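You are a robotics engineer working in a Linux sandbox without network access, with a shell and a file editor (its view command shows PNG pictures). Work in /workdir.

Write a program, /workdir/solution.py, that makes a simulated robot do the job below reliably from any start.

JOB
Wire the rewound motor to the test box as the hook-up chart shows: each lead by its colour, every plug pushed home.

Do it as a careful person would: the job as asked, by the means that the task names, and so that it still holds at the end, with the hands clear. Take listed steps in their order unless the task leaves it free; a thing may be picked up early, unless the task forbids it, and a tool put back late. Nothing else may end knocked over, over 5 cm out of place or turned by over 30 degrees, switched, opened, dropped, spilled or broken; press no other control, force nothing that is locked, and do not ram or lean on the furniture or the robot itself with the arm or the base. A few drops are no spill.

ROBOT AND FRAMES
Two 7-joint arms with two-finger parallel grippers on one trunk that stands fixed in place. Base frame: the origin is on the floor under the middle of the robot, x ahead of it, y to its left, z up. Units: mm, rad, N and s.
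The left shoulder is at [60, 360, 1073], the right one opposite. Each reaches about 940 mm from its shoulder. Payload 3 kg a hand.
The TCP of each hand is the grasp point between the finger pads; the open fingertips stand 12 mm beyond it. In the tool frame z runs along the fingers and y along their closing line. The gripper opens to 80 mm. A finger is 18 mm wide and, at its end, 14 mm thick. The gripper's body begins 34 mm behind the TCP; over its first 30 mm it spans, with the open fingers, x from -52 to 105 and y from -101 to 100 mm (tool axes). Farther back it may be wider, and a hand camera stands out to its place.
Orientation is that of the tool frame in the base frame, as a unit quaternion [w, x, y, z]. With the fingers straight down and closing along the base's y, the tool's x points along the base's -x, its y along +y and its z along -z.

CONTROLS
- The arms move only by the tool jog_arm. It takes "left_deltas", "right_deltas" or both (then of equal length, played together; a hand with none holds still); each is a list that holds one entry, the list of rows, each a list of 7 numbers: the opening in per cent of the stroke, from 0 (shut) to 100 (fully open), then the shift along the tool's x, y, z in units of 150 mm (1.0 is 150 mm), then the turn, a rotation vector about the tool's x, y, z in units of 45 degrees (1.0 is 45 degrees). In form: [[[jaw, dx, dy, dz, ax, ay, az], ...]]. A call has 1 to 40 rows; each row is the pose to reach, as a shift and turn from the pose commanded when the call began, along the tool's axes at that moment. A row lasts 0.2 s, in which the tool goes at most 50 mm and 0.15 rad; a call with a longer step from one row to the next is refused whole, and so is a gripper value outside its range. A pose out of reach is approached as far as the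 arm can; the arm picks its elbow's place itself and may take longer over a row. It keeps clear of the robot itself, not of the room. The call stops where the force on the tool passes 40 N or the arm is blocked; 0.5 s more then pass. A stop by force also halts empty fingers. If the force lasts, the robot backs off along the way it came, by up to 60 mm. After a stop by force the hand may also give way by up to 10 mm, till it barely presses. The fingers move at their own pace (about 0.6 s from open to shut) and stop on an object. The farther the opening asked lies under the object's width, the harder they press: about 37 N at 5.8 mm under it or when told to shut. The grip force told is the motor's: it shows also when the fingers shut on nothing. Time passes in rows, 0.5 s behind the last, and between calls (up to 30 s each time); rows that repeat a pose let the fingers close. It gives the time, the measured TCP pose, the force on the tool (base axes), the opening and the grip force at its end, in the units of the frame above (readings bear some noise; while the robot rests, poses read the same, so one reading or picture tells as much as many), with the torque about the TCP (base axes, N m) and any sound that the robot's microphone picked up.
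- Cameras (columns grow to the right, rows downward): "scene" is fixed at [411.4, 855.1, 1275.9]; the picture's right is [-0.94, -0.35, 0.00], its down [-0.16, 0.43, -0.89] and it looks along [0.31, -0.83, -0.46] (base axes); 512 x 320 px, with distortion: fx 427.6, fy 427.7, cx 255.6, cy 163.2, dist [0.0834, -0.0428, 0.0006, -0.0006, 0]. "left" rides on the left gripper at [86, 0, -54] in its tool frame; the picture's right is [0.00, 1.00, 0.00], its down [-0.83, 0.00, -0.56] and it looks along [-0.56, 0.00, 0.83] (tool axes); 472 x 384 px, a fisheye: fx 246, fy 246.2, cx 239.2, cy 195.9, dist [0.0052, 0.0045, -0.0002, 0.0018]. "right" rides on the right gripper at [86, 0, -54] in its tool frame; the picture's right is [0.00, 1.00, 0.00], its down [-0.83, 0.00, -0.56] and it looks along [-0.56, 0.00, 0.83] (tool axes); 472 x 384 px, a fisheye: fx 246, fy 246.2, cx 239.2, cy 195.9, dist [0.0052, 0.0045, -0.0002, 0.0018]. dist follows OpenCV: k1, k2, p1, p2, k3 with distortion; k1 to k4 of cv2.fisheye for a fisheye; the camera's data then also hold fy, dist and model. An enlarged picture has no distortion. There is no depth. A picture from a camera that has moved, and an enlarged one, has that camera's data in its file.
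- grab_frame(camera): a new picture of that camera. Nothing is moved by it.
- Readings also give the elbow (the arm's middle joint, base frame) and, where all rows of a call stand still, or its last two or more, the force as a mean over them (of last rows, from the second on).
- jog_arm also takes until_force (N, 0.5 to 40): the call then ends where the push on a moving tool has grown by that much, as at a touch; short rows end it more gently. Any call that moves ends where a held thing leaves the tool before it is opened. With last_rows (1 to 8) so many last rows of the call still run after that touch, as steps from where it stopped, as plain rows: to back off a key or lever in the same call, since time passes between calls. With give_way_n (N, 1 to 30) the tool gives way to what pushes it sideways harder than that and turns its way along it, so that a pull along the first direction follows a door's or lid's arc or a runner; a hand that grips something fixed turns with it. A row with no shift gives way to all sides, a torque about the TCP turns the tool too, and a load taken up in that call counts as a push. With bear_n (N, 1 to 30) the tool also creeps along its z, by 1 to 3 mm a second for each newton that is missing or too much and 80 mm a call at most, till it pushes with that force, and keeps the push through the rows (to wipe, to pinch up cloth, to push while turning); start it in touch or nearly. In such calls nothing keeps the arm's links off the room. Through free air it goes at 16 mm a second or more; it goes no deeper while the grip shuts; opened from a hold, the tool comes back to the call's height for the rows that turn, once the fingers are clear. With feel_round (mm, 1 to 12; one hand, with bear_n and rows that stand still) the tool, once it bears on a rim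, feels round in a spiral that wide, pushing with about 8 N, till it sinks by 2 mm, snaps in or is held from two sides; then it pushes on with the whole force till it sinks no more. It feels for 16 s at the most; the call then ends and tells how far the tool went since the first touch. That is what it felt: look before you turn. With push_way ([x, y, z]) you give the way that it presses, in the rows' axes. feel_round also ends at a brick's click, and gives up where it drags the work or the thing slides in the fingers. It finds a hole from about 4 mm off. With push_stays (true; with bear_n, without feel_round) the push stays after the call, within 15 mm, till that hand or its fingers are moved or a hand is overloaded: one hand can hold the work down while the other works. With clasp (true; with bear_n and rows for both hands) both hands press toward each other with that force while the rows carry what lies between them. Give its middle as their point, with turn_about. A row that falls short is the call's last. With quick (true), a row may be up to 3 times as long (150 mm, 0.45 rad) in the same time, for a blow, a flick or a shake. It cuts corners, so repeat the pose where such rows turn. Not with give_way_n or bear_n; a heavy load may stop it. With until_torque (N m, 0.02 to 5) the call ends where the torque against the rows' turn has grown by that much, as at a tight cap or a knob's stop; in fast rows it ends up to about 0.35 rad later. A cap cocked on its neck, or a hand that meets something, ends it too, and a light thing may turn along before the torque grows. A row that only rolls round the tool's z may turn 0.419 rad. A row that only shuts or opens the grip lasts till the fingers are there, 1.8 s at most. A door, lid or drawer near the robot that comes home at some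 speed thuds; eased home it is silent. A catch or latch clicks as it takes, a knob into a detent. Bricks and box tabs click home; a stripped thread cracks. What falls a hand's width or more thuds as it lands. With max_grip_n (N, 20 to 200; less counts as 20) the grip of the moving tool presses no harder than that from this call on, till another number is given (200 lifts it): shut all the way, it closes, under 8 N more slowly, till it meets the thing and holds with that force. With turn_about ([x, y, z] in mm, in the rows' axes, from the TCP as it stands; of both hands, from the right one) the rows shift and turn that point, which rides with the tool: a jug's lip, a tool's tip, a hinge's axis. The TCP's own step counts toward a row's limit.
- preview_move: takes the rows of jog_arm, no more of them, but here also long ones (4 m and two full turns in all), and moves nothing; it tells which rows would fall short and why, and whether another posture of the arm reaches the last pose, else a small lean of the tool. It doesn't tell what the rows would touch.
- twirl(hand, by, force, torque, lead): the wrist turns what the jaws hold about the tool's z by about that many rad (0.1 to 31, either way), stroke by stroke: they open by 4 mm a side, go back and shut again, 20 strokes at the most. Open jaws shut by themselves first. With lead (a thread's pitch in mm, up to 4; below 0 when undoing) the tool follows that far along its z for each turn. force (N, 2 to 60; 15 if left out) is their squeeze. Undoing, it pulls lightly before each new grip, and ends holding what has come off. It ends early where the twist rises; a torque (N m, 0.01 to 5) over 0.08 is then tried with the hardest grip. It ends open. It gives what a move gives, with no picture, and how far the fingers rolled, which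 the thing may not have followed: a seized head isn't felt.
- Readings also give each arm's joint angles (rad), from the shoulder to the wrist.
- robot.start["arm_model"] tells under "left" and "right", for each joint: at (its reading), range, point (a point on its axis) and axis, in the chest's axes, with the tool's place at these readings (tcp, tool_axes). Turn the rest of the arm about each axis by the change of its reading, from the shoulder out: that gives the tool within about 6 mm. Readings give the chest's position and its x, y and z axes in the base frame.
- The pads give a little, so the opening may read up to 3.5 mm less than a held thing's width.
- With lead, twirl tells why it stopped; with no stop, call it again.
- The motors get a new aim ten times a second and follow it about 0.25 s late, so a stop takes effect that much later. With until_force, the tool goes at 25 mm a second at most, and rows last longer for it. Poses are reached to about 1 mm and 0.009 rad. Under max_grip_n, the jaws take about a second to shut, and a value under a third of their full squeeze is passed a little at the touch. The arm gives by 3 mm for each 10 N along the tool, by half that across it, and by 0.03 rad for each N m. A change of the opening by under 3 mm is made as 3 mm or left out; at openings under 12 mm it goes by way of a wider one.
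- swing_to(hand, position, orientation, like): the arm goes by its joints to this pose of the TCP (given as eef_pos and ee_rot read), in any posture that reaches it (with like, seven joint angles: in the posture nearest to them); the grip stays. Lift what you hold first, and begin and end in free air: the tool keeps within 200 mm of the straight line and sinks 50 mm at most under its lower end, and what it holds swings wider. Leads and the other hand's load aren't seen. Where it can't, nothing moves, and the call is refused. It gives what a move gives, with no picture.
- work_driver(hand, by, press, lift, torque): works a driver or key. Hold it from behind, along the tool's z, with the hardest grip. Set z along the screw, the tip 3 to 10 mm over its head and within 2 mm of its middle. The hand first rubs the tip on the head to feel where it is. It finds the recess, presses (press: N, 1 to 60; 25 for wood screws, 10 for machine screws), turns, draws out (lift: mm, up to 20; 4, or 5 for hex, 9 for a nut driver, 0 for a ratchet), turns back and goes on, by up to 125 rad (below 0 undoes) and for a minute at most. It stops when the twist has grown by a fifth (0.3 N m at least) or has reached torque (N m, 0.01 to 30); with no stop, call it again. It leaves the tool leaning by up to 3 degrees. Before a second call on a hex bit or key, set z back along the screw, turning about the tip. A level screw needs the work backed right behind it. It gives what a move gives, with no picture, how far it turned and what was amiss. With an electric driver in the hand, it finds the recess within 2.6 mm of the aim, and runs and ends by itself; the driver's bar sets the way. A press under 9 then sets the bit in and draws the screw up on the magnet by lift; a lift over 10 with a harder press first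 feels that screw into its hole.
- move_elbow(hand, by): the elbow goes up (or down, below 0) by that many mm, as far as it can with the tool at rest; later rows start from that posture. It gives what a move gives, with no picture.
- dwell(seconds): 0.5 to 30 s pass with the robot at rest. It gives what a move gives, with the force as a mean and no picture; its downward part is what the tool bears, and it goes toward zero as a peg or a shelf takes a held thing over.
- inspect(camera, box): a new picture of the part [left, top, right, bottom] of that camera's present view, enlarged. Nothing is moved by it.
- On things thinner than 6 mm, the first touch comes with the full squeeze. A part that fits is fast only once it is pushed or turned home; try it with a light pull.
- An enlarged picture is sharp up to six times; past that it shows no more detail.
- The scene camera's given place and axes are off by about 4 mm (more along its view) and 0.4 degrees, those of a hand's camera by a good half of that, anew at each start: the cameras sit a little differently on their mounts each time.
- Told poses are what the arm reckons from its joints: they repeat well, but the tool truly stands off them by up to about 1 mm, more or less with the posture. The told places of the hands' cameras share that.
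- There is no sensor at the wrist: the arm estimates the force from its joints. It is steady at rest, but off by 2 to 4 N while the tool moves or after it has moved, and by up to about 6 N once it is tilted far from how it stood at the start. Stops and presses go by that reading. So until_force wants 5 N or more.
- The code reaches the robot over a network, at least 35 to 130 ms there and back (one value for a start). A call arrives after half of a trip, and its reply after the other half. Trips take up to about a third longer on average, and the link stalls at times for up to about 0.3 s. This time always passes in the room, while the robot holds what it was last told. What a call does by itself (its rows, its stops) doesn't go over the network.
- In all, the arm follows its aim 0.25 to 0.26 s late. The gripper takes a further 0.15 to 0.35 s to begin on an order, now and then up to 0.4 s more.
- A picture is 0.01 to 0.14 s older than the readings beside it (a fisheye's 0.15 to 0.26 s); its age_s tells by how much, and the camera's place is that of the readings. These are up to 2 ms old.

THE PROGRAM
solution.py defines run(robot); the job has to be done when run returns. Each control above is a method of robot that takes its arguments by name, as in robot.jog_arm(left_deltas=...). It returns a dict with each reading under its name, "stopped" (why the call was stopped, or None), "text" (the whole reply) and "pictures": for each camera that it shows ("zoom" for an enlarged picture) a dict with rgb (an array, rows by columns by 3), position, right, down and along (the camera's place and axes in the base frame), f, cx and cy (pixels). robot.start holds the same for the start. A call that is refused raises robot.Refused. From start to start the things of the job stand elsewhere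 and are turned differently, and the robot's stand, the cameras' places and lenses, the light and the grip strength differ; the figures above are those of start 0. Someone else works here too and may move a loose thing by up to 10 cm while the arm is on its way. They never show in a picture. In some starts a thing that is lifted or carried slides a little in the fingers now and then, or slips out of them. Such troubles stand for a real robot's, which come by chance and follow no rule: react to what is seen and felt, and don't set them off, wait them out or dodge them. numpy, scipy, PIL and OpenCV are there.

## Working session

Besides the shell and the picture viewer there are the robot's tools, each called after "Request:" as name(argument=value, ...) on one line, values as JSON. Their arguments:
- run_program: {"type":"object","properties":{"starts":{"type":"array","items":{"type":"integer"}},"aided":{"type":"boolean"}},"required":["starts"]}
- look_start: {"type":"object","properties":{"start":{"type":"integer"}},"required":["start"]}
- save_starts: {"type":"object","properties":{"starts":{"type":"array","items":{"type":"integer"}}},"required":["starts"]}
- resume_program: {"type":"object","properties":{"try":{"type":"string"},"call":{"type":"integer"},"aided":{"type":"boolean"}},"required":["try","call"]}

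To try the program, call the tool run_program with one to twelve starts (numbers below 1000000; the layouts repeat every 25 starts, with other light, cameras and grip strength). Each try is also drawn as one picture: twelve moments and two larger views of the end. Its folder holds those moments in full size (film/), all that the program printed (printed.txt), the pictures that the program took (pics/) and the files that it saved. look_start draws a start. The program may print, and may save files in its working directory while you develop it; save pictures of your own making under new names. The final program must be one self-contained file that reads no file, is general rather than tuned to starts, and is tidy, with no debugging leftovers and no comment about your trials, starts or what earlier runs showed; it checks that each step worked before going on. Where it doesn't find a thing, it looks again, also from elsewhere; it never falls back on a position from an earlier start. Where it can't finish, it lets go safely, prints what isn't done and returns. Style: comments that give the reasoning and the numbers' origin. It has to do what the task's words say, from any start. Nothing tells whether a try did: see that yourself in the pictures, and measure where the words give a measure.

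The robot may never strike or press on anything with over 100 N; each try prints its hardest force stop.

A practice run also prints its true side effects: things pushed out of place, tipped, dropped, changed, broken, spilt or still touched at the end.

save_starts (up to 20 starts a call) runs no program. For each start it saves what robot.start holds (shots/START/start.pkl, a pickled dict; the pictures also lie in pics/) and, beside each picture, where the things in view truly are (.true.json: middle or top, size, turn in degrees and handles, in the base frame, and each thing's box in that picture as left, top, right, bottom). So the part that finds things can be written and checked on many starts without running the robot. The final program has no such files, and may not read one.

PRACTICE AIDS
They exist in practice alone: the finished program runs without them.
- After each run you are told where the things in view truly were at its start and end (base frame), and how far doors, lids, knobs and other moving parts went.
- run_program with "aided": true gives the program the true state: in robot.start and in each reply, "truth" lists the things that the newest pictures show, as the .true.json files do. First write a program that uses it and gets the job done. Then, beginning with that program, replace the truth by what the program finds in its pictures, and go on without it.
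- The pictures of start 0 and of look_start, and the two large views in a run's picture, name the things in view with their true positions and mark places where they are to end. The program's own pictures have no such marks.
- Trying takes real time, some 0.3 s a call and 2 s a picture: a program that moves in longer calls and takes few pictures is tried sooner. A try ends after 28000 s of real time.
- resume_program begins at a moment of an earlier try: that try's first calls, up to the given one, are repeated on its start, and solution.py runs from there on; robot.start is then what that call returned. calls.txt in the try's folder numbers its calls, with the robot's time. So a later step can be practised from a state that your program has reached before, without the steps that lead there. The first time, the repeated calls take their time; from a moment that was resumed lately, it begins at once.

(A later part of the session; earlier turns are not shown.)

```bash
cd /workdir/dev && cat src/a_geo.py src/b_arm.py
```

```text
"""Wires the motor's terminal box to the test box with six coloured leads, as the hook-up chart shows.

The hand cameras read the chart, and find the twelve sockets and the loose plugs. Of each lead, one plug is taken off
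the table, carried so that the other comes to lie in the open, and pushed into the motor's box; then the other goes
into the test box. A plug counts as home once it is heard to snap, and the sockets are looked over at the end.
Whenever a step fails, what is held is put down, and the work goes on from a fresh look.

Units are mm, N and degrees (rad for joints and rotation vectors), in the base frame unless told otherwise.
The sizes of the boxes, the motor and the plugs are as measured in pictures; where they are is found each time.
"""
from itertools import combinations

import cv2
import numpy as np
from scipy import ndimage
from scipy.optimize import linear_sum_assignment
from scipy.spatial.transform import Rotation
import pickle, time  #DBG
np.set_printoptions(precision=2, suppress=True, linewidth=200)  #DBG

X, Y, Z = np.eye(3)


# ---------------------------------------------------------------- geometry

def norm(v):
    return np.linalg.norm(v, axis=-1)


def unit(v):
    v = np.asarray(v, float)
    return v / (norm(v)[..., None] + 1e-12)


def level(v):
    """The horizontal part of a vector."""
    return np.asarray(v, float) * (1, 1, 0)


def heading(degrees):
    a = np.radians(degrees)
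    return np.stack([np.cos(a), np.sin(a), np.zeros_like(a)], -1)


def turn(axis, degrees):
    return Rotation.from_rotvec(unit(axis) * np.radians(degrees)).as_matrix()


def rotvec(R):
    return Rotation.from_matrix(R).as_rotvec()


def frame(z, x):
    """The tool frame whose fingers point along z, with the camera on the side of x."""
    z = unit(z)
    x = unit(x - z * (x @ z))
    return np.column_stack([x, np.cross(z, x), z])


def ramp(value, zero, one):
    return np.clip((value - zero) / (one - zero), 0, 1)


# ---------------------------------------------------------------- the hand's shape (tool frame)

# From the robot's description; the boxes round the hand's parts are sized from pictures of it.
CAMERA = np.array([86.0, 0, -54])
CAMERA_AXES = np.array([[0, 1, 0], [-0.83, 0, -0.56], [-0.56, 0, 0.83]])     # right, down, along
FINGERTIP = 12.5


def block(x, y, z):
    """Points on the surface of a box, 11 mm apart at most, so that no plug slips between them."""
    lines = [np.linspace(a, b, int(np.ceil(abs(b - a) / 11)) + 1) for a, b in (x, y, z)]
    points = np.stack(np.meshgrid(*lines, indexing="ij"), -1)
    shell = np.ones(points.shape[:3], bool)
    shell[1:-1, 1:-1, 1:-1] = False
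    return points[shell]


FINGER = block((-9, 9), (0, 14), (-34, FINGERTIP))
FINGER[:, 1] *= 1 + 0.8 * ramp(FINGER[:, 2], 0, -25)        # 14 mm thick at its end, 25 at its root
RIGID_PARTS = [block((-21, 21), (-101, 101), (-56, -34)),                       # palm
               block((-30, 30), (-101, 101), (-105, -67)),                      # body
               block((-42, 42), (-42, 42), (-160, -116)),                       # wrist
               block((-52, -28), (-18, 18), (-80, -44)),                        # the camera's counterweight
               block((30, 75), (-5, 5), (-88, -78)),                            # its bracket
               CAMERA + block((-14, 14), (-10, 12), (-23, 0)) @ CAMERA_AXES]    # the camera


def hand_parts(opening):
    """The two fingers, then the rest of the hand."""
    finger = FINGER + (0, opening / 2, 0)
    return [finger, finger * (1, -1, 1), *RIGID_PARTS]


# ---------------------------------------------------------------- pictures

# Colours as read from pictures, in the plane of log red/green and log blue/green, where grey lies at the origin.
WOOD = (0.25, -0.29)
# A lead's direction in that plane, and the strength of a pixel that is half lead and half background.
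HUES = {"red": (-6, 0.45), "yellow": (-83, 0.64), "green": (-143, 0.28), "blue": (129, 0.24)}
COLOURS = (*HUES, "black", "white")


class View:
    """A picture of a hand camera (fisheye) or an enlarged part of it (pinhole)."""

    def __init__(self, pic, p, R, width):
        self.p, self.R, self.width = p, R, width        # how its hand stood
        self.pic = pic  #DBG
        self.rgb = np.ascontiguousarray(pic["rgb"])
        self.eye = np.array(pic["position"], float)
        # The axes are told with few digits; the nearest true rotation is better than they are.
        u, _, vt = np.linalg.svd(np.array([pic["right"], pic["down"], pic["along"]], float))
        self.axes = u @ vt
        self.focal = np.array([pic["f"], pic.get("fy", pic["f"])])
        self.centre = np.array([pic["cx"], pic["cy"]])
        self.fisheye = pic["dist"] if pic.get("model") == "fisheye" else None
        self.tones, self.maps, self.bench = None, {}, None

    def project(self, points):
        c = (np.asarray(points, float) - self.eye) @ self.axes.T
        if self.fisheye is None:
            scale = 1 / np.maximum(c[..., 2], 1e-3)
        else:
            r = norm(c[..., :2]) + 1e-9
            t = np.arctan2(r, c[..., 2])
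            scale = t * np.polyval([*self.fisheye[::-1], 1], t * t) / r
        return c[..., :2] * scale[..., None] * self.focal + self.centre

    def ray(self, pixel):
        a = (np.asarray(pixel, float) - self.centre) / self.focal
        if self.fisheye is None:
            return unit(np.concatenate([a, np.ones_like(a[..., :1])], -1)) @ self.axes
        t = r = norm(a)[..., None] + 1e-9
        for _ in range(5):
            t = r / np.polyval([*self.fisheye[::-1], 1], t * t)
        return np.concatenate([np.sin(t) * a / r, np.cos(t)], -1) @ self.axes

    def on_plane(self, pixel, z):
        d = self.ray(pixel)
        return self.eye + d * (z - self.eye[2]) / np.minimum(d[..., 2:], -1e-3)

    def sample(self, image, points):
        """Values of an image of this view at points in space; 0 outside it."""
        return sample(image, self.project(points))

    def colours(self):
        """Log brightness and chroma (log red/green, log blue/green), freed of exposure and colour cast."""
        if self.tones is None:
            c = np.log(cv2.GaussianBlur(self.rgb.astype(np.float32), (0, 0), 0.7) + 8)      # 8 tames the grain in the dark
            light, chroma = c.mean(-1), c[..., [0, 2]] - c[..., [1]]
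            # The bench's wood fills most of a picture that looks down, and serves as the reference;
            # the beige floor, which shows in front of the bench, is left out.
            pixels = np.stack(np.meshgrid(*(np.arange(0, n, 4) for n in light.shape[::-1])), -1)
            on_bench = self.on_plane(pixels, self.bench.table)[..., 0] > self.bench.origin[0] - 130
            some, wood = chroma[::4, ::4][on_bench], np.array(WOOD)
            for reach in (0.25, 0.15, 0.1):
                near = some[norm(some - wood) < reach]
                wood = np.median(near, 0) if len(near) else wood
            # Brightness is taken against the wood close by, since the arm casts shadows.
            weight = (norm(chroma - wood) < 0.1).astype(np.float32) + 1e-4
            around = cv2.blur(light * weight, (91, 91)) / cv2.blur(weight, (91, 91))
            self.tones = np.dstack([light - around, chroma - wood + WOOD]).astype(np.float32)
        return self.tones

    def likeness(self, colour):
        """For each pixel, from 0 to 1, how well it fits a lead of this colour."""
        if colour not in self.maps:
            light, a, b = np.moveaxis(self.colours(), -1, 0)
            if colour in HUES:
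                (cos, sin, _), half = heading(HUES[colour][0]), HUES[colour][1]
                fit = ramp(a * cos + b * sin - np.abs(b * cos - a * sin), half - 0.12, half + 0.12)
            else:       # black and white are greys, darker and lighter than the wood
                shade = ramp(light, 0.15, -0.1) if colour == "black" else ramp(light, 0.12, 0.36)
                # Along the edge of a blue thing, blue and brown mix to grey.
                fit = ramp(np.hypot(a, b), 0.29, 0.17) * shade * (1 - cv2.dilate(self.likeness("blue"), np.ones((7, 7))))
                fit = fit * self.outside(self.bench.solids, 7)       # the boxes and the motor are grey too
            own = [self.p + part @ self.R.T for part in hand_parts(self.width)[:3]]
            self.maps[colour] = (fit * self.outside(own, 9)).astype(np.float32)
        return self.maps[colour]

    def softened(self, colour, distance):
        """The likeness blurred by about 1 mm at that distance, so that a fit has one top and no plateau."""
        key = colour, max(round(0.9 * self.focal[0] / distance), 1)
        if key not in self.maps:
            # Close up, the gloss on a plug is a stripe of another colour, up to 4 mm wide; it is filled in.
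            whole = cv2.morphologyEx(self.likeness(colour), cv2.MORPH_CLOSE, np.ones((5 * key[1] - 4,) * 2))
            self.maps[key] = cv2.GaussianBlur(whole, (0, 0), key[1] - 0.3)
        return self.maps[key]

    def outside(self, solids, margin):
        """1 outside the outlines of convex solids, each given as points."""
        mask = np.ones(self.rgb.shape[:2], np.uint8)
        for points in solids:
            points = points[unit(points - self.eye) @ self.axes[2] > 0.2]
            if len(points) > 2:
                cv2.fillConvexPoly(mask, cv2.convexHull(self.project(points).astype(np.int32)), 0)
        return cv2.erode(mask, np.ones((margin, margin)))


def sample(image, pixels):
    flat = pixels.reshape(-1, 2).astype(np.float32)
    # cv2.remap takes maps of under 32768 columns, so the list is folded.
    folded = np.resize(flat, (len(flat) // 4096 + 1, min(len(flat), 4096), 2))
    out = cv2.remap(image, folded, None, cv2.INTER_LINEAR)
    return out.reshape(-1, *image.shape[2:])[:len(flat)].reshape(pixels.shape[:-1] + image.shape[2:])


def grid(x0, x1, y0, y1, z, step):
    """Points of a horizontal plane, indexed [x, y]."""
    gx, gy = np.meshgrid(np.arange(x0, x1, step), np.arange(y0, y1, step), indexing="ij")
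    return np.stack([gx, gy, np.full(gx.shape, float(z))], -1)


def log(*a):  #DBG
    print(*[round(x, 2) if isinstance(x, (float, np.floating)) else x for x in a], flush=True)  #DBG


# ---------------------------------------------------------------- the arms

LOOP_HEIGHT = 170.0     # above the table: the cable of a lead that is plugged in stands no higher


class Trouble(Exception):
    """A step did not work; the job looks afresh and goes on from what it sees."""


class Kinematics:
    """Forward and inverse kinematics of one arm, from the model that the robot gives."""

    def __init__(self, start, side):
        model, chest = start["arm_model"][side], np.array(start["chest position"])
        self.zero, self.limits = np.array(model["at"]), np.array(model["range"])
        self.points, self.axes = np.array(model["point"]) + chest, unit(model["axis"])
        self.tcp, self.R = np.array(model["tcp"]) + chest, np.array(model["tool_axes"]).T
        self.shoulder = self.points[1]
        self.cross = [np.cross(np.eye(3), a) for a in self.axes]

    def forward(self, q):
        """TCP, tool frame, and each joint's point and axis, for a list of postures."""
        R, t = np.tile(np.eye(3), (len(q), 1, 1)), np.zeros((len(q), 3))
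        points, axes = [], []
        for i, K in enumerate(self.cross):
            points.append(R @ self.points[i] + t)
            axes.append(R @ self.axes[i])
            a = (q[:, i] - self.zero[i])[:, None, None]
            R = R @ (np.eye(3) + np.sin(a) * K + (1 - np.cos(a)) * (K @ K))
            t = points[-1] - R @ self.points[i]
        return R @ self.tcp + t, R @ self.R, np.stack(points, 1), np.stack(axes, 1)

    def inverse(self, p, R, seeds, rounds=50):
        """Damped least squares from each seed; gives the postures and which of them get there."""
        q = np.array(seeds, float)
        for _ in range(rounds):
            at, Rt, points, axes = self.forward(q)
            miss = np.hstack([(p - at) / 300, rotvec(R @ Rt.transpose(0, 2, 1))])       # 300 mm weigh as much as 1 rad
            Jt = np.concatenate([np.cross(axes, at[:, None] - points) / 300, axes], 2)
            step = (Jt @ np.linalg.solve(Jt.transpose(0, 2, 1) @ Jt + 2e-3 * np.eye(6), miss[..., None]))[..., 0]
            step *= np.minimum(1, 0.4 / (np.abs(step).max(1, keepdims=True) + 1e-9))
            q = np.clip(q + step, self.limits[:, 0] + 0.06, self.limits[:, 1] - 0.06)
        return q, norm(miss) < 1e-3


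class Hand:
    """One arm with its gripper and camera."""

    def __init__(self, robot, side):
        self.robot, self.side = robot, side
        self.sign = 1 if side == "left" else -1
        self.kin = Kinematics(robot.start, side)
        self.heard = ""
        self.read(robot.start)
        self.last_grip = self.q         # a posture that is known to work, for the way back
        # Rows count from the commanded pose. The measured one scatters round it by 0.5 mm,
        # too much for a pin's hole, so the commanded pose is kept here.
        self.aim, self.aim_R, self.jaw = self.p, self.R, min(self.width, 80.0)
        self.bench = None

    def read(self, reply):
        w, x, y, z = reply[self.side + "_ee_rot"]
        self.p, self.R = np.array(reply[self.side + "_eef_pos"]), Rotation.from_quat([x, y, z, w]).as_matrix()
        self.q = np.array(reply[self.side + "_joint angles"])
        self.force = np.array(reply[self.side + "_force"])
        self.width = reply[self.side + "_grip_width"]
        self.stopped = reply["stopped"]
        self.listen(reply)
        self.time = reply["time_s"]  #DBG
        if self.stopped:  #DBG
            log("   stopped", self.side, self.p, self.stopped, self.force)  #DBG

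    def listen(self, reply):
        """A plug snaps as it goes home and pops as it comes out."""
        self.heard += "".join(line for line in reply["text"].splitlines() if line.startswith("heard"))
        for line in reply["text"].split("\n"):  #DBG
            if line.startswith("heard"): log("   ", line)  #DBG

    def rows(self, poses, jaw=None, pressing=False, **options):
        """One jog_arm call through poses (TCP, frame) given in the base frame."""
        if jaw is not None:
            self.jaw = jaw
        # A row's units: per cent of the 80 mm stroke, 150 mm, 45 degrees.
        rows = [[self.jaw / 0.8, *(self.aim_R.T @ (p - self.aim) / 150), *(rotvec(self.aim_R.T @ R) / (np.pi / 4))]
                for p, R in poses]
        self.read(self.robot.jog_arm(**{self.side + "_deltas": [np.array(rows).tolist()]}, **options))
        self.aim, self.aim_R = poses[-1]
        # Poses are reached to 1 mm and 0.009 rad; an arm that is farther off has fallen short, or is yielding to a push.
        astray = norm(self.p - self.aim) > 1.5 or norm(rotvec(self.R.T @ self.aim_R)) > 0.015
        if self.stopped or (astray and not pressing):
            self.aim, self.aim_R = self.p, self.R

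    def line(self, p=None, R=None, step=30.0, hold=0, **options):
        """A straight move in rows of `step` mm and 0.12 rad at most (50 and 0.15 are allowed); tells if it ran to its end."""
        p = self.aim if p is None else np.asarray(p, float)
        R = self.aim_R if R is None else R
        p0, R0, w = self.aim, self.aim_R, rotvec(self.aim_R.T @ R)
        n = int(max(1, np.ceil(norm(p - p0) / step), np.ceil(norm(w) / 0.12)))
        poses = [(p0 + (p - p0) * s, R0 @ Rotation.from_rotvec(w * s).as_matrix()) for s in np.arange(1, n + 1) / n]
        poses += poses[-1:] * hold
        for i in range(0, len(poses), 40):
            self.rows(poses[i:i + 40], **options)
            if self.stopped:
                return False
        return True

    def grip(self, jaw):
        """Opens or shuts the fingers to `jaw` mm; the call lasts till they are there."""
        self.line(jaw=jaw, hold=2, pressing=True)
        self.last_grip = self.q

    def swing(self, p, R, q):
        """A move by the joints, to the posture nearest to q; tells if the robot found a way."""
        x, y, z, w = Rotation.from_matrix(R).as_quat().tolist()
        try:
            self.read(self.robot.swing_to(hand=self.side, position=p.tolist(), orientation=[w, x, y, z], like=q.tolist()))
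        except self.robot.Refused as refusal:  #DBG
            log("   swing refused", refusal, p, q, self.q)  #DBG
            return False  #DBG
        except self.robot.Refused:
            return False
        self.aim, self.aim_R = self.p, self.R
        if self.stopped:
            raise Trouble(f"the {self.side} arm was stopped on its way")
        return True

    def posture(self, p, R, spare=10, roll=np.inf):
        """Easy joint angles for a pose, with `spare` mm of reach left and the last joint under `roll`; or None."""
        out = p - self.kin.shoulder
        if norm(out) > 945:         # the arm reaches about 940 mm
            return None
        # Both arms count their first joint inward. The elbow may swing aside, the wrist may be flipped.
        inward = -self.sign * np.arctan2(out[1], out[0])
        seeds = [(inward + swivel, 0.7, -swivel, 1.5, flip, 0.8, last) for last in (-3, -1.4, 0, 1.6)
                 for flip, swivel in ((0, 0), (0.7, 0.8), (-0.7, -0.8), (-1.1, 0.3), (-2.1, 0.4), (2.1, -0.4))]
        q, ok = self.kin.inverse(p + spare * unit(out), R, [self.q, self.last_grip, *seeds])
        q, ok = self.kin.inverse(p, R, q[ok], 12) if ok.any() else (q, ok)
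        if not ok.any():
            return None
        q = q[ok]
        joints = self.kin.forward(q)[2]
        links = np.stack([joints[:, 3], (joints[:, 3] + joints[:, 5]) / 2, joints[:, 5], joints[:, 6]], 1)
        # 55 mm is the forearm's half thickness, and a little more.
        free = (self.bench.clearance(links).min(1) > 55) & (links[..., 2].min(1) > self.bench.table + 55) & (q[:, 6] < roll)
        cost = 0.25 * norm(q - self.q) + self.strain(q)
        return q[free][cost[free].argmin()] if free.any() else None

    def strain(self, q):
        """How awkward postures are: the elbow swung aside, the wrist twisted, a joint near its stop."""
        room = np.minimum(q - self.kin.limits[:, 0], self.kin.limits[:, 1] - q).min(-1)
        return np.abs(q[..., 2]) + 0.8 * np.abs(q[..., 4]) + 2 * ramp(room, 0.25, 0)

    def rise(self, height):
        """Lifts the TCP to a height; gently while a cable may lie over the hand, or a held lead may catch on one."""
        for escape in (-X, self.sign * Y, -X):
            # From 380 mm up, a held lead hangs clear of the table and the boxes.
            gentle = min(height, self.bench.table + (LOOP_HEIGHT if self.jaw else 380)) - self.aim[2]
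            if gentle < 3 or self.line(self.aim + gentle * Z, step=5, until_force=12):
                if height < self.aim[2] + 3 or self.line(level(self.aim) + height * Z):
                    return
            if "left the tool" in self.stopped:
                raise Trouble("the plug has slipped out of the fingers")
            self.line(self.aim + 40 * escape - 8 * Z, step=5, until_force=12)
        raise Trouble(f"the {self.side} hand is caught")

    def travel(self, p, R, over, roll=np.inf):
        """Goes up till the hand is `over` mm above the table, across, and down to the pose."""
        def lifted(point, R):
            drop = (np.vstack(hand_parts(self.jaw)) @ R[2]).min()
            return level(point) + Z * max(point[2], self.bench.table + over - drop)

        self.rise(lifted(self.aim, self.aim_R)[2])
        for end in np.linspace(lifted(p, R), p, 4):
            goal = self.posture(end, R, 0, roll)
            if goal is not None:
                break
        else:
            raise Trouble("no posture reaches the place")
        # Left to itself the arm runs into its joints' stops in a large turn, and one long swing
        # strays too far. So the joints' way is cut into pieces, each put back on the straight line;
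        # nearer to the robot where the fingers point at it, or the wrist would meet the chart.
        start, first = self.p, self.q
        n = int(np.ceil(np.abs(goal - first).max() / 0.9))
        for s in np.arange(1, n) / n:
            q = first[None] + s * (goal - first)
            between = self.kin.forward(q)[1][0]
            at = lifted(start + s * (end - start), between) + 200 * min(between[0, 2], 0) * X
            q = self.kin.inverse(at, between, q)[0]
            at, between = self.kin.forward(q)[:2]
            self.swing(at[0], between[0], q[0])
        if not self.swing(end, R, goal) and np.abs(goal - self.q).max() < 1.2:
            self.line(end, R)
        there = norm(self.p - end) < 8 and norm(rotvec(self.R.T @ R)) < 0.15
        if there and norm(end - p) > 1:
            self.line(p, R)
        if not there or self.stopped or norm(self.p - p) > 8:
            raise Trouble(f"the {self.side} hand did not get there")

    def look(self, box=None):
        """A picture from the hand's camera, or an enlarged one of the part `box` of it."""
        if box is None:
            reply = self.robot.grab_frame(camera=self.side)
        else:
            reply = self.robot.inspect(camera=self.side, box=[int(v) for v in box])
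        self.listen(reply)
        view = View(reply["pictures"][self.side if box is None else "zoom"], self.p, self.R, self.width)
        view.bench = self.bench
        Hand.count = getattr(Hand, "count", 0) + 1  #DBG
        log("   picture", Hand.count, self.side, "t", self.time)  #DBG
        pickle.dump(dict(pic=view.pic, p=self.p, R=self.R, width=self.width, side=self.side, bench=self.bench and (self.bench.origin, self.bench.R, self.bench.plugged)), open(f"v{Hand.count:03d}.pkl", "wb"))  #DBG
        return view

    def zoom(self, points, margin):
        """An enlarged picture of points in the room."""
        return self.look(box_round((np.reshape(points, (-1, 3)) - self.p) @ self.R, margin))


def box_round(points, margin):
    """The smallest square of a hand's picture that holds the points (tool frame), plus `margin` pixels."""
    c = (points - CAMERA) @ CAMERA_AXES.T
    uv = unit(c[:, :2]) * np.arctan2(norm(c[:, :2]), c[:, 2])[:, None] * 246 + (239, 196)       # the lens, roughly
    half = np.clip(np.ptp(uv, axis=0).max() / 2 + margin, 39, 150)      # sharp up to six times
    middle = np.clip((uv.max(0) + uv.min(0)) / 2, half, np.array([472, 384]) - half)
    return *(middle - half), *(middle + half)
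```

```bash
cd /workdir/dev && cat src/c_bench.py src/c_chart.py src/e_fine.py src/f_grips.py
```

```text
# ---------------------------------------------------------------- the bench

PITCH, ROW_GAP = 40.0, 115.0        # between sockets, and between the two rows of six
SOCKET_RADIUS = 7.0                 # the dark collar round each hole
BOX_HEIGHT = 40.0
TEST, MOTOR = 0, 1                  # the near row and the far row
# Sockets in the bench's own axes, [row, column]; columns count from the robot's left.
SOCKETS = np.array([[[ROW_GAP * row, PITCH * (2.5 - column), 0] for column in range(6)] for row in (TEST, MOTOR)])


def brightness(rgb):
    """Log brightness: its differences do not depend on the exposure."""
    return np.log(rgb.astype(np.float32).mean(-1) + 8)


def find_sockets(view, z):
    """Finds the grid of twelve dark discs near height z. Gives its origin, its yaw and how well it fits."""
    plane = grid(450, 950, -400, 300, z, 1.0)       # all of the bench where both arms could work
    image = view.sample(brightness(view.rgb), plane)
    r = norm(np.mgrid[-12:13, -12:13].T)
    disc = np.clip(r - SOCKET_RADIUS + 0.5, 0, 1).astype(np.float32)
    match = np.pad(cv2.matchTemplate(image, disc, cv2.TM_CCOEFF_NORMED), 12)
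    slack = cv2.dilate(match, np.ones((3, 3)))
    best = (-1,)
    for yaw in range(-12, 13, 2):
        for scale in np.arange(0.86, 1.15, 0.02):       # the grid looks larger if it is higher than z
            offsets = np.rint(scale * SOCKETS.reshape(-1, 3) @ turn(Z, yaw).T)[:, :2].astype(int)
            total = sum(np.roll(slack, -o, (0, 1)) for o in offsets) / 12
            if total.max() > best[0]:
                best = total.max(), offsets + np.unravel_index(total.argmax(), total.shape)
    seen, fits = [], []
    for i, j in np.clip(best[1], 4, np.array(match.shape) - 5):
        patch = match[i - 4:i + 5, j - 4:j + 5]
        peak = np.maximum(patch - 0.8 * patch.max(), 1e-6)
        seen.append(plane[i, j] + [*(np.array(ndimage.center_of_mass(peak)) - 4), 0])
        fits.append(patch.max())
    # As complex numbers, seen = origin + factor * model; the factor holds both yaw and scale.
    model, seen = (np.reshape(a, (-1, 3)) @ (1, 1j, 0) for a in (SOCKETS, seen))
    factor, origin = np.linalg.lstsq(np.column_stack([model, np.ones(12)]), seen, rcond=None)[0]
    log("grid", best[0], min(fits), abs(factor), np.abs(origin + factor * model - seen).max())  #DBG
    origin = view.eye + (np.array([origin.real, origin.imag, z]) - view.eye) / abs(factor)
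    return origin, np.degrees(np.angle(factor)), min(fits)


def emptiness(view, socket):
    """Near 1 if a socket's collar is seen whole, 0.5 at most if a plug hides its far side."""
    away = np.degrees(np.arctan2(*(socket - view.eye)[1::-1]))
    arcs = heading(away + np.add.outer([0, 180], np.linspace(-40, 40, 9)))
    centres = socket + grid(-7, 7.1, -7, 7.1, 0, 1.0).reshape(-1, 1, 1, 3)
    # The box's top is light in every channel and the collar dark in every one; a coloured lead passes for neither.
    outer, inner = (view.sample(brightness(channel(view.rgb, -1, keepdims=True)), centres + (SOCKET_RADIUS + way) * arcs)
                    for channel, way in ((np.min, 1.7), (np.max, -1.7)))
    # The collar is less than half as bright as the box's top, which makes a step of 0.8.
    return np.clip((outer - inner) / 0.8, -1, 1).mean(2).min(1).max()


def box_distance(points, low, high):
    d = np.maximum(np.subtract(low, points), np.subtract(points, high))
    return norm(np.maximum(d, 0)) + np.minimum(d.max(-1), 0)


class Bench:
    """Where the fixed things are, and which sockets hold a plug."""

    # Corners in the bench's axes (origin: the middle of the test row, on the box's top).
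    BOXES = [((ROW_GAP * row - 38, -128, -40), (ROW_GAP * row + 30, 128, 0)) for row in (TEST, MOTOR)]
    TABS = [((ROW_GAP * row - 21, -152, -40), (ROW_GAP * row + 13, 152, -33)) for row in (TEST, MOTOR)]
    # The motor is bolted down behind its terminal box, its thin wires run in between.
    MOTOR_PARTS = [((210, -260, -40), (310, -140, -20)), ((208, -240, -40), (312, -155, 80)),
                   ((250, -300, -40), (270, -155, 35)), ((140, -170, -40), (270, -10, 0))]

    def __init__(self, origin, yaw):
        self.origin, self.R = origin, turn(Z, yaw)
        self.table = origin[2] - BOX_HEIGHT
        self.plugged, self.leads = np.zeros((2, 6), bool), {}
        self.map = grid(*(origin[0] + np.array([-260, 460])), *(origin[1] + np.array([-700, 700])), self.table, 4.0)
        self.chart = np.full(self.map.shape[:2], 999, np.float32)       # distance to the chart's foot
        self.chart_foot = origin + (ROW_GAP + 160, 0, -BOX_HEIGHT)      # till it is seen: somewhere behind the boxes
        self.solids = [origin + block(*zip(low, high)) @ self.R.T for low, high in self.BOXES + self.MOTOR_PARTS[:3]]

    def socket(self, row, column):
        return self.origin + self.R @ SOCKETS[row, column]

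    def local(self, points):
        return (points - self.origin) @ self.R

    def cell(self, image, points):
        """Values of an image laid out like self.map, under points."""
        ij = np.clip((points[..., :2] - self.map[0, 0, :2]) / 4.0, 0, np.array(image.shape) - 1)
        return sample(image, ij[..., ::-1])

    def floor(self, points):
        """Height of the table or the box under points."""
        flat = level(self.local(points)) - 10 * Z
        on_box = np.min([box_distance(flat, *box) for box in self.BOXES], 0) < 0
        return self.table + BOX_HEIGHT * on_box

    def to_seated(self, points, skip=None):
        """Distance from points to the nearest plug that sits in a socket; it stands 40 mm high."""
        b, d = self.local(points), 999.0
        for row, column in np.argwhere(self.plugged):
            if (row, column) != skip:
                off = b - SOCKETS[row, column]
                d = np.minimum(d, np.hypot(norm(off[..., :2]), np.maximum(off[..., 2] - 40, 0)) - 6)
        return d

    def clearance(self, points, skip=None):
        """Distance from points to the nearest fixed thing above the table, or to a seated plug."""
        d = np.min([box_distance(self.local(points), *box) for box in self.BOXES + self.TABS + self.MOTOR_PARTS], 0)
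        # The chart leans back by more than one in five.
        chart = self.cell(self.chart, points - 0.2 * (points[..., 2:] - self.table) * X)
        return np.minimum(np.minimum(d, chart), self.to_seated(points, skip))

    def note_leads(self, views):
        """Brings the map of where each lead lies up to date, as far as the pictures reach."""
        points = self.map + 4 * Z
        shown = np.min([view.sample(np.ones(view.rgb.shape[:2], np.float32), points) for view in views], 0) > 0.99
        for colour in COLOURS:
            there = np.min([view.sample(cv2.dilate(view.likeness(colour), np.ones((3, 3))), points) for view in views], 0) > 0.6
            self.leads[colour] = np.where(shown, there, self.leads.get(colour, False))

    def free_room(self, points, colour):
        """Distance from points on the table to the leads of other colours."""
        taken = np.any([there for other, there in self.leads.items() if other != colour], 0)
        return self.cell(4 * ndimage.distance_transform_edt(~taken).astype(np.float32), points)

    def find_chart(self, views):
        """Marks the large white thing behind the boxes, and all that lies behind it, as taken."""
        taken = np.zeros(self.chart.shape, np.uint8)
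        for view in views:
            white = (self.local(self.map)[..., 0] > ROW_GAP + 30) & (view.sample(view.likeness("white"), self.map) > 0.5)
            # Closing fills the print in, opening takes the white lead out.
            white = ndimage.binary_opening(ndimage.binary_closing(white, np.ones((3, 3))), np.ones((6, 6)))
            labels, count = ndimage.label(white)
            for label in range(1, count + 1):
                if (labels == label).sum() > 300:       # cells of 4 mm: more than 70 mm square
                    taken[labels == label] = 1
        if taken.any():
            cv2.fillConvexPoly(taken, cv2.convexHull(cv2.findNonZero(taken)), 1)
            x, y, _ = self.map[taken > 0].T
            self.chart_foot = np.array([x.min(), y.mean(), self.table])
            self.chart = 4 * ndimage.distance_transform_edt(np.maximum.accumulate(taken, 0) == 0).astype(np.float32) - 6


# ---------------------------------------------------------------- reading the chart

# The chart has a line for each lead: a framed name of a test socket, a bar in the lead's colour, and a framed
# name of a motor socket. The boxes' labels are in the same type, so the names can be compared as pictures.

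def lettering(rgb):
    """The dark word in a patch as a unit vector; centred and scaled by its own spread, so that only its shape counts."""
    light = rgb.astype(np.float32).mean(-1)
    ink = ramp(ramp(light, np.percentile(light, 80) + 1, np.percentile(light, 1)), 0.25, 1).astype(np.float32)
    m = cv2.moments(ink)
    spread = np.sqrt(np.array([m["mu20"], m["mu02"]]) / m["m00"])
    steps = np.stack(np.meshgrid(np.linspace(-2.1, 2.1, 48), np.linspace(-1.8, 1.8, 24)), -1)     # a filled bar ends at 1.7
    word = cv2.GaussianBlur(sample(ink, np.array([m["m10"], m["m01"]]) / m["m00"] + spread * steps), (0, 0), 1.0)
    return unit((word - word.mean()).ravel())


def read_labels(view, origin, yaw):
    """The words in front of the sockets, [row, column]: between the collar and the box's edge."""
    window = -grid(12, 33, -18, 18, 0, 0.5)
    return np.array([[lettering(view.sample(view.rgb, origin + (socket + window) @ turn(Z, yaw).T)) for socket in row]
                     for row in SOCKETS])


def find_frames(rgb):
    """The map into an upright picture from (side: 0 left, 1 right; line: 0 to 5) of the twelve frames, or None."""
    light = cv2.GaussianBlur(brightness(rgb), (0, 0), 0.6)
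    ink = cv2.GaussianBlur(light, (0, 0), 2) - light
    frames = []
    for faint in (0.04, 0.025, 0.06, 0.015, 0.09, 0.008):       # how dark a thin line looks depends on the camera's sharpness
        for contour in cv2.findContours((ink > faint).astype(np.uint8), cv2.RETR_LIST, cv2.CHAIN_APPROX_NONE)[0]:
            middle, sides, _ = cv2.minAreaRect(contour)
            # A frame is about three times as wide as high; as a hole in the ink, it has a positive area.
            if 12 < min(sides) < 50 and 1.8 < max(sides) / min(sides) < 4.5:
                if cv2.contourArea(contour, True) > 0.3 * np.prod(sides) and all(norm(middle - other) > 6 for other in frames):
                    frames.append(np.array(middle))
    # Any four may be the corners; the right four put the other places on frames too. Two frames may be missing.
    places = np.float32([(side, line) for side in (0, 1) for line in range(6)])
    frames = np.float32(sorted(map(tuple, frames[:30])))
    least, best = 14, None
    for four in map(np.array, combinations(frames, 4)):
        to_picture = cv2.getPerspectiveTransform(places[[0, 5, 6, 11]], four[np.lexsort((four[:, 1], (0, 0, 1, 1)))])
        off = norm(cv2.perspectiveTransform(places[:, None], to_picture) - frames)
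        misfit = np.minimum(off.min(1), 4).sum()
        if misfit < least and len(set(off.argmin(1))) >= 10:
            least, best = misfit, to_picture
    log("frames", len(frames), least)  #DBG
    return best


def pair_off(fit):
    """For each row of a square table its own column, by the best total; and how much the least harmful swap would lose."""
    columns = linear_sum_assignment(-fit)[1]
    loss = np.diag(fit[:, columns])[:, None] - fit[:, columns]
    return columns, (loss + loss.T)[~np.eye(len(fit), dtype=bool)].min()


def read_chart(view, labels):
    """By colour, the columns of a lead's sockets in the two rows; None unless the picture leaves no doubt."""
    rgb = np.ascontiguousarray(view.rgb[::-1, ::-1])        # the camera hangs upside down
    to_picture = find_frames(rgb)
    if to_picture is None:
        return None

    def patch(side, line, half_width, half_height):
        places = np.meshgrid(side + half_width * np.linspace(-1, 1, 72), line + half_height * np.linspace(-1, 1, 36))
        return sample(rgb, cv2.perspectiveTransform(np.stack(places, -1), to_picture))

    # Sizes are shares of the frames' spacing. A bar's colour is taken against the paper just under it.
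    names = np.array([[lettering(patch(row, line, 0.1, 0.32)) for line in range(6)] for row in (TEST, MOTOR)])
    bars, paper = np.log([[patch(0.22, line + down, 0.04, 0.04).mean((0, 1)) + 8 for line in range(6)] for down in (0, 0.45)])
    tone = bars - paper
    seen = np.column_stack([tone[:, [0, 2]] - tone[:, [1]], np.maximum(tone.min(1), -1)])
    known = np.array([(*(2 * half * heading(hue)[:2]), -1) for hue, half in HUES.values()] + [(0, 0, -1), (0, 0, 0)])
    lines, sure_of_colours = pair_off(-norm(known[:, None] - seen))
    (test, sure_of_test), (motor, sure_of_motor) = (pair_off(names[row] @ labels[row].T) for row in (TEST, MOTOR))
    log("chart", lines, test, motor, sure_of_colours, sure_of_test, sure_of_motor, [(names[r] @ labels[r].T).max(1).min().round(2) for r in (0, 1)])  #DBG
    read_chart.dbg = names, seen, [patch(row, line, 0.1, 0.32) for row in (0, 1) for line in range(6)]  #DBG
    if min(sure_of_colours, sure_of_test, sure_of_motor) < 0.1:      # a third of what parts the two most alike words
        return None
    return {colour: (int(test[line]), int(motor[line])) for colour, line in zip(COLOURS, lines)}


# ---------------------------------------------------------------- measuring close up

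def slopes(view, blur):
    """How sharply the colour changes along the picture's rows and along its columns."""
    c = cv2.GaussianBlur(np.sqrt(view.rgb.astype(np.float32)), (0, 0), blur)
    # The root keeps one glaring edge from outvoting many faint ones.
    return [np.sqrt(blur * norm(cv2.Sobel(c, -1, dx, 1 - dx)) + 0.3) for dx in (1, 0)]


def outline(eye_along, eye_off):
    """Points (along, across, toward the eye) on a plug's sides and on its ends, as seen from an eye."""
    sides = [(s, side * r, r * r / eye_off) for side in (-1, 1) for s, r in
             [(s, 1.9) for s in np.arange(3, 15.0)] + [(s, 5.95) for s in np.arange(18, 45, 2.0)]
             + [(s, np.interp(s, (BODY_END, TAIL_END), (3.5, 2.75))) for s in np.arange(47, 56, 2.0)]]
    ends = []
    # Each end is chamfered: of its two rims, the one that looks farthest out makes the outline.
    for way, rims, across in ((-1, ((0, 0.9), (1.2, 1.6), (2.2, 1.9)), np.linspace(-0.7, 0.7, 5)),
                              (-1, ((PIN, 5.0), (PIN + 1, 6.0)), np.outer((-1, 1), np.linspace(2.7, 4.7, 6)).ravel()),
                              (1, ((BODY_END, 5.0), (BODY_END - 1, 6.0)), np.outer((-1, 1), np.linspace(3.9, 4.8, 5)).ravel()),
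                              (1, ((TAIL_END, 2.75),), (-2.5, -2.3, 2.3, 2.5))):
        for w in across:
            choices = [(s, w, m * np.sqrt(r * r - w * w)) for s, r in rims for m in (-1, 1)]
            ends.append(max(choices, key=lambda c: way * (c[0] - eye_along) / (eye_off - c[2])))
    return np.array(sides), np.array(ends)


def measure_held(views, tip, axis, doubt):
    """Fits the outline of the plug in the fingers. Tip and axis are in the tool frame, as guess and as result.

    The plug stands still in the pictures while its background changes, so their median keeps only its edges.
    `doubt` is for the shift along the plug, across the view and toward the eye (mm), and for two tilts (degrees).
    """
    view = views[-1]
    eye = (view.eye - view.p) @ view.R
    toward = unit((eye - tip) - axis * ((eye - tip) @ axis))
    across = np.cross(axis, toward)
    parts = outline((tip - eye) @ axis, (eye - tip) @ toward)
    spread = np.array([*doubt, 0.015])      # the last is for the width, which varies as the faceted body is rolled

    def pose(t):        # it tilts about the middle of the pads' hold, 36 mm behind its tip
        middle = tip - 36 * axis + t[:, :1] * axis + t[:, 1:2] * across + t[:, 2:3] * toward
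        return middle, unit(axis + np.radians(t[:, 3:4]) * toward + np.radians(t[:, 4:5]) * across)

    def edges(t, images):
        middle, a = pose(t)
        w = unit(np.cross(a, toward))
        total = 0
        for part, image in zip(parts, images):
            radial = part[:, 1:2] * w[:, None] + part[:, 2:3] * np.cross(w, a)[:, None]
            points = middle[:, None] + (36 - part[:, :1]) * a[:, None] + radial * (1 + t[:, None, 5:])
            total = total + view.sample(image, view.p + points @ view.R.T).mean(1)
        return total - np.log1p((t / spread) ** 2) @ (0.05, 0.05, 0.05, 0.2, 0.05, 0.1)

    pixel = norm(eye - tip) / view.focal[0]
    coarse, fine = (np.median([slopes(v, blur) for v in views], 0) for blur in (0.45 / pixel, 1.5))
    shifts = np.stack(np.meshgrid(*(np.linspace(-2.5, 2.5, n) for n in (21, 11, 7, 7)), 0, 0), -1).reshape(-1, 6) * spread
    starts = []
    for t in shifts[np.argsort(-edges(shifts, coarse))[:300]]:
        if len(starts) < 6 and all(norm((t - other) / spread) > 1.5 for other in starts):
            starts.append(t)
    found = [climb(lambda t: edges(t, coarse), t, spread * 0.4, 8)[0] for t in starts]
    t, fit = max((climb(lambda t: edges(t, fine), t, spread * 0.2, 24) for t in found), key=lambda f: f[1])
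    middle, a = pose(t[None])
    log("   held", t, "q", fit - float(fine[0].mean() + fine[1].mean()), "tip", middle[0] + 36 * a[0])  #DBG
    return middle[0] + 36 * a[0], a[0]


def measure_socket(view, guess):
    """The middle of the dark collar near `guess`, and how clear its edge is: over 0.5 if nothing hides it."""
    rim = heading(np.arange(0, 360, 6.0))

    def contrast(centres, image, gap):
        at = view.project(centres[:, None] + SOCKET_RADIUS * rim)
        along = np.roll(at, 1, 1) - np.roll(at, -1, 1)
        out = unit(along[..., ::-1] * (1, -1))
        out *= np.sign(np.sum(out * (at - at.mean(1, keepdims=True)), -1, keepdims=True))
        return np.tanh((sample(image, at + gap * out) - sample(image, at - gap * out)) / 40).mean(1)

    coarse, fine = (cv2.GaussianBlur(view.rgb.astype(np.float32).mean(-1), (0, 0), blur) for blur in (4.0, 1.5))
    steps = np.arange(-11, 11.1, 1.0)
    centres = guess + np.stack(np.meshgrid(steps, steps, steps[3:-3]), -1).reshape(-1, 3)
    centre = climb(lambda c: contrast(c, coarse, 4.0), centres[contrast(centres, coarse, 6.0).argmax()], (1, 1, 1), 10)[0]
    return climb(lambda c: contrast(c, fine, 1.0), centre, (0.3, 0.3, 0.3), 20)


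# ---------------------------------------------------------------- ways to hold a plug

DOWN = frame(-Z, -X)


class Grip:
    """A way to hold a plug: `angle` from the fingers' direction to the plug's, toward the camera."""

    def __init__(self, angle, reach, roll=np.inf, skew=0, play=14):
        self.angle, self.axis = angle, turn(Y, angle) @ Z
        self.reach = reach      # from the pin's tip to the TCP
        self.roll = roll        # the arm's last joint stays under this
        self.skew = skew        # a plug that lies askew between the fingers turns straight as they shut
        # The body is 12 mm thick and a finger 18 mm wide; `play` is the room left beside them.
        self.opening = (12 + 18 * abs(np.sin(np.radians(skew)))) / np.cos(np.radians(skew)) + play
        self.cost = abs(skew) / 25 + (14 - play) / 10

    def variants(self, most):
        return [Grip(self.angle, self.reach, self.roll, skew, play) for skew in range(-most, most + 1, 15) for play in (14, 9)]

    def pose(self, plug, floor):
        """Where the hand takes the plug: as deep between the pads as the floor under the fingertips allows."""
        axes = frame(turn(Z, self.skew) @ plug.axis, Z)
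        R, up = axes @ frame(self.axis, -Z).T, axes[:, 0]
        p = plug.at(self.reach) + 3 * up
        sunk = floor + 1.0 - hand_points(p, R, self.opening)[:2 * len(FINGER), 2].min()
        return p + up * max(sunk, 0) / up[2], R

    def __repr__(self):  #DBG
        return f"<grip {self.angle} skew {self.skew} open {self.opening:.0f}>"  #DBG


# A plug that lies on the table can't be taken in line with the fingers; at 44 degrees the counterweight clears
# the table by 9 mm. Over the motor's box the hand then leans by as much, toward the robot and away from the chart.
LEANING = Grip(44, 41.0)
STEEP_ANGLE = 33        # the lean at which the camera clears the test box when the plug is home
# For the test box the hand lies level. From the upper end of the last joint's range,
# the way there would wind the cable round the hand.
SQUARE = Grip(-90, 38.5, roll=0.3)
# For a plug that is only to be laid elsewhere, and for a cable.
ANY_GRIPS = [grip for angle in (90, 65, 115, 45, 135) for sign in (-1, 1) for grip in Grip(sign * angle, 33.0).variants(45)]
CABLE_GRIPS = [Grip(angle, BODY_MIDDLE, skew=skew, play=9) for angle in (90, 65, 45) for skew in range(-30, 31, 15)]


def upright(axis, lean):
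    """The tool frame in which a plug along `axis` (tool frame) points down, the hand leaning toward `lean`."""
    return frame(-Z, -lean) @ frame(axis, Z).T


def hand_points(p, R, opening):
    return p + np.vstack(hand_parts(opening)) @ R.T


def fits(bench, p, R, opening, margin, skip=None):
    """Whether the hand has room there; only its fingers may come down to the table."""
    points, n = hand_points(p, R, opening), 2 * len(FINGER)
    room = bench.clearance(points, skip)
    return room[n:].min() > margin and room[:n].min() > 0 and points[n:, 2].min() > bench.table + 4


def on_body(hand):
    """Whether the fingers are shut on a plug's body: 12 mm, less what the pads give."""
    return 9.5 < hand.width < 12.4
```

```bash
cd /workdir/dev && cat lg2.sh; ls /workdir; ls /workdir/tries 2>/dev/null | tail -8; d=$(ls -d /workdir/*/048_start154 2>/dev/null); echo $d; grep -n "===== white" $d/printed.txt | head
```

```text
#!/bin/bash
# events only: lg2.sh run_dir_prefix [from] [to]
f=$(ls -d /workdir/runs/$1*/ | head -1)printed.txt
python3 - $f <<'P' | cut -c1-${W:-150} | sed -n "${2:-1},${3:-400}p"
import sys,re
n=0; out=[]; miss=0; press=0; socks=[]; lastpress=''
for l in open(sys.argv[1]):
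    l=re.sub(r' +',' ',l.strip()).replace('[ ','[').replace(' ]',']'); l=re.sub(r' dip -?0 ',' ',l)
    w=l.split(' ')[0]
    if w=='picture': n=int(l.split()[1]); continue
    if w in('prior','survey','grid','touch','held','close','trailed','gripped','steepen') or l.startswith('heard: snap'): continue
    if w=='stopped':
        if 'changed by as much' in l: continue
        l=re.sub(r'stopped in row.*hand\): ','',l)
    if w=='socket': socks.append(l.split()[-1]); continue
    if w=='hole': hole=l; continue
    if w=='miss': miss+=1; continue
    if w=='poke': continue
    if w=='press': press+=1; lastpress=l.split()[1]; continue
    if w=='DATA':
        l=f"IN {l.split()[1]} clear {','.join(socks)} misses {miss} press {lastpress} err {l[l.index('touch')+6:]} reach {hole.split()[-1]}"; miss=press=0; socks=[]
    if w=='search': l=re.sub(r'^search (\w+) \[.*?\] ',r's ',l); l=re.sub(r'<\w+ ','<',l); l=re.sub(r'\.\d*( |\])(?=[-\d ]|$)',r'\1',l)
    if w in('pick','rest','ready','move'): l=re.sub(r'(\d)\.\d*( |\])',r'\1\2',l)
    if w=='With' and (miss or socks): l+=f' (misses {miss}, clear {socks})'; miss=0; socks=[]
    if w=='=====': print(); print(f'[{n}]',l[6:],end=' | ')
    elif w in('With','check','DONE','stopped','heard:','swing','lay','Traceback'): print(f'\n    [{n}] !',l,end=' ')
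    elif w in('IN',): print(f'\n    [{n}]',l,end='')
    else: print(l,end=' | ')
print()
P
dev
pics
runs
shots
solution.py
start0
/workdir/runs/048_start154
198:===== white 1 False
269:===== white 1 False
341:===== white 1 False
371:===== white 0 False
524:===== white 0 True
564:===== white 0 True
583:===== white 0 True
602:===== white 0 True
621:===== white 0 True
640:===== white 0 True
```

```bash
cd /workdir/dev && cat src/d_plugs.py
```

```text
# ---------------------------------------------------------------- finding loose plugs

# A plug, measured from the tip of its pin: pin to 16 mm (4 thick), body to 46 mm (12 thick),
# tail to 56 mm (7 to 5.5 thick). A 4 mm cable, 300 mm long, follows.
PIN, BODY_END, TAIL_END = 16.0, 46.0, 56.0
BODY_MIDDLE, BODY_RADIUS = 31.0, 6.0


def probes(*groups):
    """Rows of (along, across, weight); the weight of a group is shared among its points."""
    return np.array([(s, w, weight / len(along) / len(across))
                     for weight, along, across in groups for s in along for w in across])


# The lead's colour is looked for where the weight is positive, and must be absent elsewhere.
PLUG_PROBES = probes((0.7, (18, 22, 26, 31, 36, 40, 44), (-4.3, 0, 4.3)), (0.15, (48, 51, 54), (-1.5, 1.5)),
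                     (0.15, (59, 63, 67), (0,)), (-0.5, (18, 24, 31, 38, 44), (-8, 8)), (-0.2, (49, 53), (-5.3, 5.3)),
                     (-0.25, (7, 10, 13), (-4.3, 4.3)), (-0.15, (-4, -8, -12), (0,)))
CABLE_PROBES = probes((1.0, np.linspace(19, 43, 7), (-0.7, 0.7)), (-1.0, (19, 25, 31, 37, 43), (-6, 6)))


class Plug:
    """A loose plug; or, with the cable's probes, a stretch of cable to be taken like one."""

    def __init__(self, colour, middle, axis, score=1.0, probes=PLUG_PROBES):
        self.colour, self.middle, self.axis = colour, middle, axis      # axis: toward the tip
        self.score, self.probes = score, probes

    def at(self, s):
        """The point of the axis s mm behind the tip."""
        return self.middle + self.axis * (BODY_MIDDLE - s)

    def __repr__(self):  #DBG
        return f"<{self.colour} {self.middle.round(1)} yaw {np.degrees(np.arctan2(self.axis[1], self.axis[0])):.0f} dip {np.degrees(np.arcsin(-self.axis[2])):.0f} s {self.score:.2f}>"  #DBG


def plug_score(view, colour, middles, axes, probes=PLUG_PROBES):
    """How well plugs at these poses fit a picture; 1 at best."""
    across = np.cross(axes, unit(middles - view.eye))
    s, w, weight = probes.T
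    # Seen aslant, the round body's outline reaches beyond its ends.
    slant = np.sqrt(np.maximum(1 / np.maximum(norm(across), 0.4) ** 2 - 1, 0))
    beyond = np.sqrt(np.maximum(BODY_RADIUS ** 2 - w ** 2, 0)) * (np.abs(w) > 4) * np.clip((s - BODY_MIDDLE) / 15, -1, 1)
    along = BODY_MIDDLE - s - slant[:, None] * beyond
    points = middles[:, None] + axes[:, None] * along[..., None] + unit(across)[:, None] * w[:, None]
    return view.sample(view.softened(colour, norm(middles[0] - view.eye)), points) @ weight


def climb(score, start, spread, rounds=14, count=120):
    """Seeks the highest score near `start`, by random tries whose scatter shrinks round the best."""
    rng = np.random.default_rng(0)
    best, spread = np.array(start, float), np.array(spread, float)
    cover = np.diag(spread ** 2)
    for _ in range(rounds):
        tries = rng.multivariate_normal(best, cover, count, method="cholesky")
        tries[0] = best
        top = tries[np.argsort(-score(tries))[:count // 8]]
        cover = 0.4 * cover + 0.6 * (top - best).T @ (top - best) / len(top)
        best = top[:len(top) // 2].mean(0)
    return best, float(score(best[None])[0])


def pointing(yaw, dip):
    return heading(yaw) * np.cos(np.radians(dip))[..., None] - Z * np.sin(np.radians(dip))[..., None]


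def fit_plug(bench, views, colour, middle, axis, spread=3.0):
    """The pose of a loose plug near a guess, from pictures taken at different places."""
    def score(t):
        middles, axes = t[:, :3], pointing(t[:, 3], t[:, 4])
        fit = np.mean([plug_score(view, colour, middles, axes) for view in views], 0)
        # It can't sink into what it lies on, and it most likely lies flat on it. The weights
        # are small beside a score near 1, so they decide only what the pictures leave open.
        lift = middles[:, 2] - bench.floor(middles) - BODY_RADIUS
        sunk = np.maximum(np.maximum(15 * axes[:, 2], -BODY_MIDDLE * axes[:, 2] - 4) - lift - 3, 0)
        dip = np.abs(t[:, 4])
        return fit - 0.02 * sunk - 0.04 * np.tanh(np.abs(lift) / 8) - 0.05 * np.tanh(dip / 10) - 0.001 * dip

    guess = (*middle, np.degrees(np.arctan2(axis[1], axis[0])), np.degrees(np.arcsin(-axis[2])))
    t, best = climb(score, guess, (spread, spread, spread, 6, 6))
    rest = bench.floor(t[:3]) + BODY_RADIUS
    if abs(t[2] - rest) < 8 and abs(t[4]) < 18:         # within the pictures' doubt of lying flat
        way = t[:3] - np.mean([view.eye for view in views], 0)
        t = np.array([*(t[:3] + way * (rest - t[2]) / way[2]), t[3], 0])
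    return Plug(colour, t[:3], pointing(t[3], t[4]), best)


def find_plugs(bench, views, colour):
    """All loose plugs of a colour that both pictures show, the clearest first."""
    up, yaw, dip, shift = (a.ravel() for a in np.meshgrid(
        np.arange(0, 70, 8.0), np.arange(0, 360, 12.0), (0.0, 25.0, 50.0), (-6.0, 0.0, 6.0)))
    axes, guesses = pointing(yaw, dip), []
    for view in views:
        # Plug bodies are the spots where the colour fills a disc too wide for a cable.
        x, y = bench.origin[0], view.eye[1]
        plane = grid(x - 220, x + 400, y - 380, y + 380, bench.table + BODY_RADIUS, 2.0)
        seen = view.sample(view.likeness(colour), plane)
        spot = cv2.GaussianBlur(seen, (0, 0), 2) - cv2.GaussianBlur(seen, (0, 0), 7)
        peaks = np.argwhere((spot == cv2.dilate(spot, np.ones((7, 7)))) & (spot > 0.25))
        for i, j in sorted(peaks.tolist(), key=lambda ij: -spot[ij[0], ij[1]])[:30]:
            # The spot gives a ray; the height on it and the plug's direction are tried out.
            way = view.eye - plane[i, j]
            middles = plane[i, j] + way * (up / way[2])[:, None] + axes * shift[:, None]
            fit = np.mean([plug_score(v, colour, middles, axes) for v in views], 0) - 0.001 * dip
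            fit -= (bench.to_seated(middles) < 14) | (bench.clearance(middles) < -3)
            for k in {fit.argmax(), (fit - dip - up).argmax()}:         # the best of all, and the best on the table
                guesses.append((fit[k], middles[k], axes[k]))
    tried, plugs = [], []
    for fit, middle, axis in sorted(guesses, key=lambda g: -g[0]):
        if fit > 0.3 and len(tried) < 8 and all(norm(middle - p.middle) + 20 * norm(axis - p.axis) > 11 for p in tried):
            tried.append(fit_plug(bench, views, colour, middle, axis))
    for plug in sorted(tried, key=lambda p: -p.score):
        # The seated plugs and the motor's own wires have these colours too. A loop of cable fills half the probes at best.
        loose = bench.to_seated(plug.middle) > 10 and bench.clearance(plug.middle) > -3
        if plug.score > 0.66 and loose and all(norm(plug.middle - p.middle) > 13 for p in plugs):
            plugs.append(plug)
    return plugs


def find_cable(bench, views, colour):
    """Straight stretches of a colour's cable that lie flat on the table or on a box, the clearest first."""
    x, y = bench.origin[0], views[0].eye[1]
    points = grid(x - 150, x + 330, y - 330, y + 330, 0, 2.0).reshape(-1, 3)
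    points[:, 2] = bench.floor(points) + 2
    seen = np.min([view.sample(view.likeness(colour), points) for view in views], 0) > 0.5
    points = points[seen & (bench.clearance(points) > 1)]
    stretches = []
    if len(points):
        middles, axes = np.repeat(points, 18, 0), np.tile(heading(np.arange(0, 180, 10.0)), (len(points), 1))
        fit = np.min([plug_score(view, colour, middles, axes, CABLE_PROBES) for view in views], 0)
        for k in np.argsort(-fit)[:np.sum(fit > 0.4)]:
            if len(stretches) < 12 and all(norm(middles[k] - other.middle) > 30 for other in stretches):
                stretches.append(Plug(colour, middles[k], axes[k], fit[k], CABLE_PROBES))
    return stretches


def refit_plug(view, plug):
    """The plug's sideways place and its heading anew, from one close picture.

    Its place lengthwise is kept: that way the picture looks aslant, which doubles the error of the camera's mount.
    """
    yaw, dip = np.degrees(np.arctan2(plug.axis[1], plug.axis[0])), np.degrees(np.arcsin(-plug.axis[2]))

    def score(t):
        fit = plug_score(view, plug.colour, plug.middle + level(t), pointing(yaw + t[:, 2], np.full(len(t), dip)), plug.probes)
        return fit - 0.003 * norm(level(t))     # a cable fits as well anywhere along it

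    tries = np.stack(np.meshgrid(np.arange(-15, 16, 3.0), np.arange(-15, 16, 3.0), np.arange(-20, 21, 10.0)), -1).reshape(-1, 3)
    t, best = climb(score, tries[score(tries).argmax()], (2, 2, 5))
    across = heading(yaw + t[2] + 90)
    return Plug(plug.colour, plug.middle + across * (level(t) @ across), pointing(yaw + t[2], dip), best, plug.probes)
```

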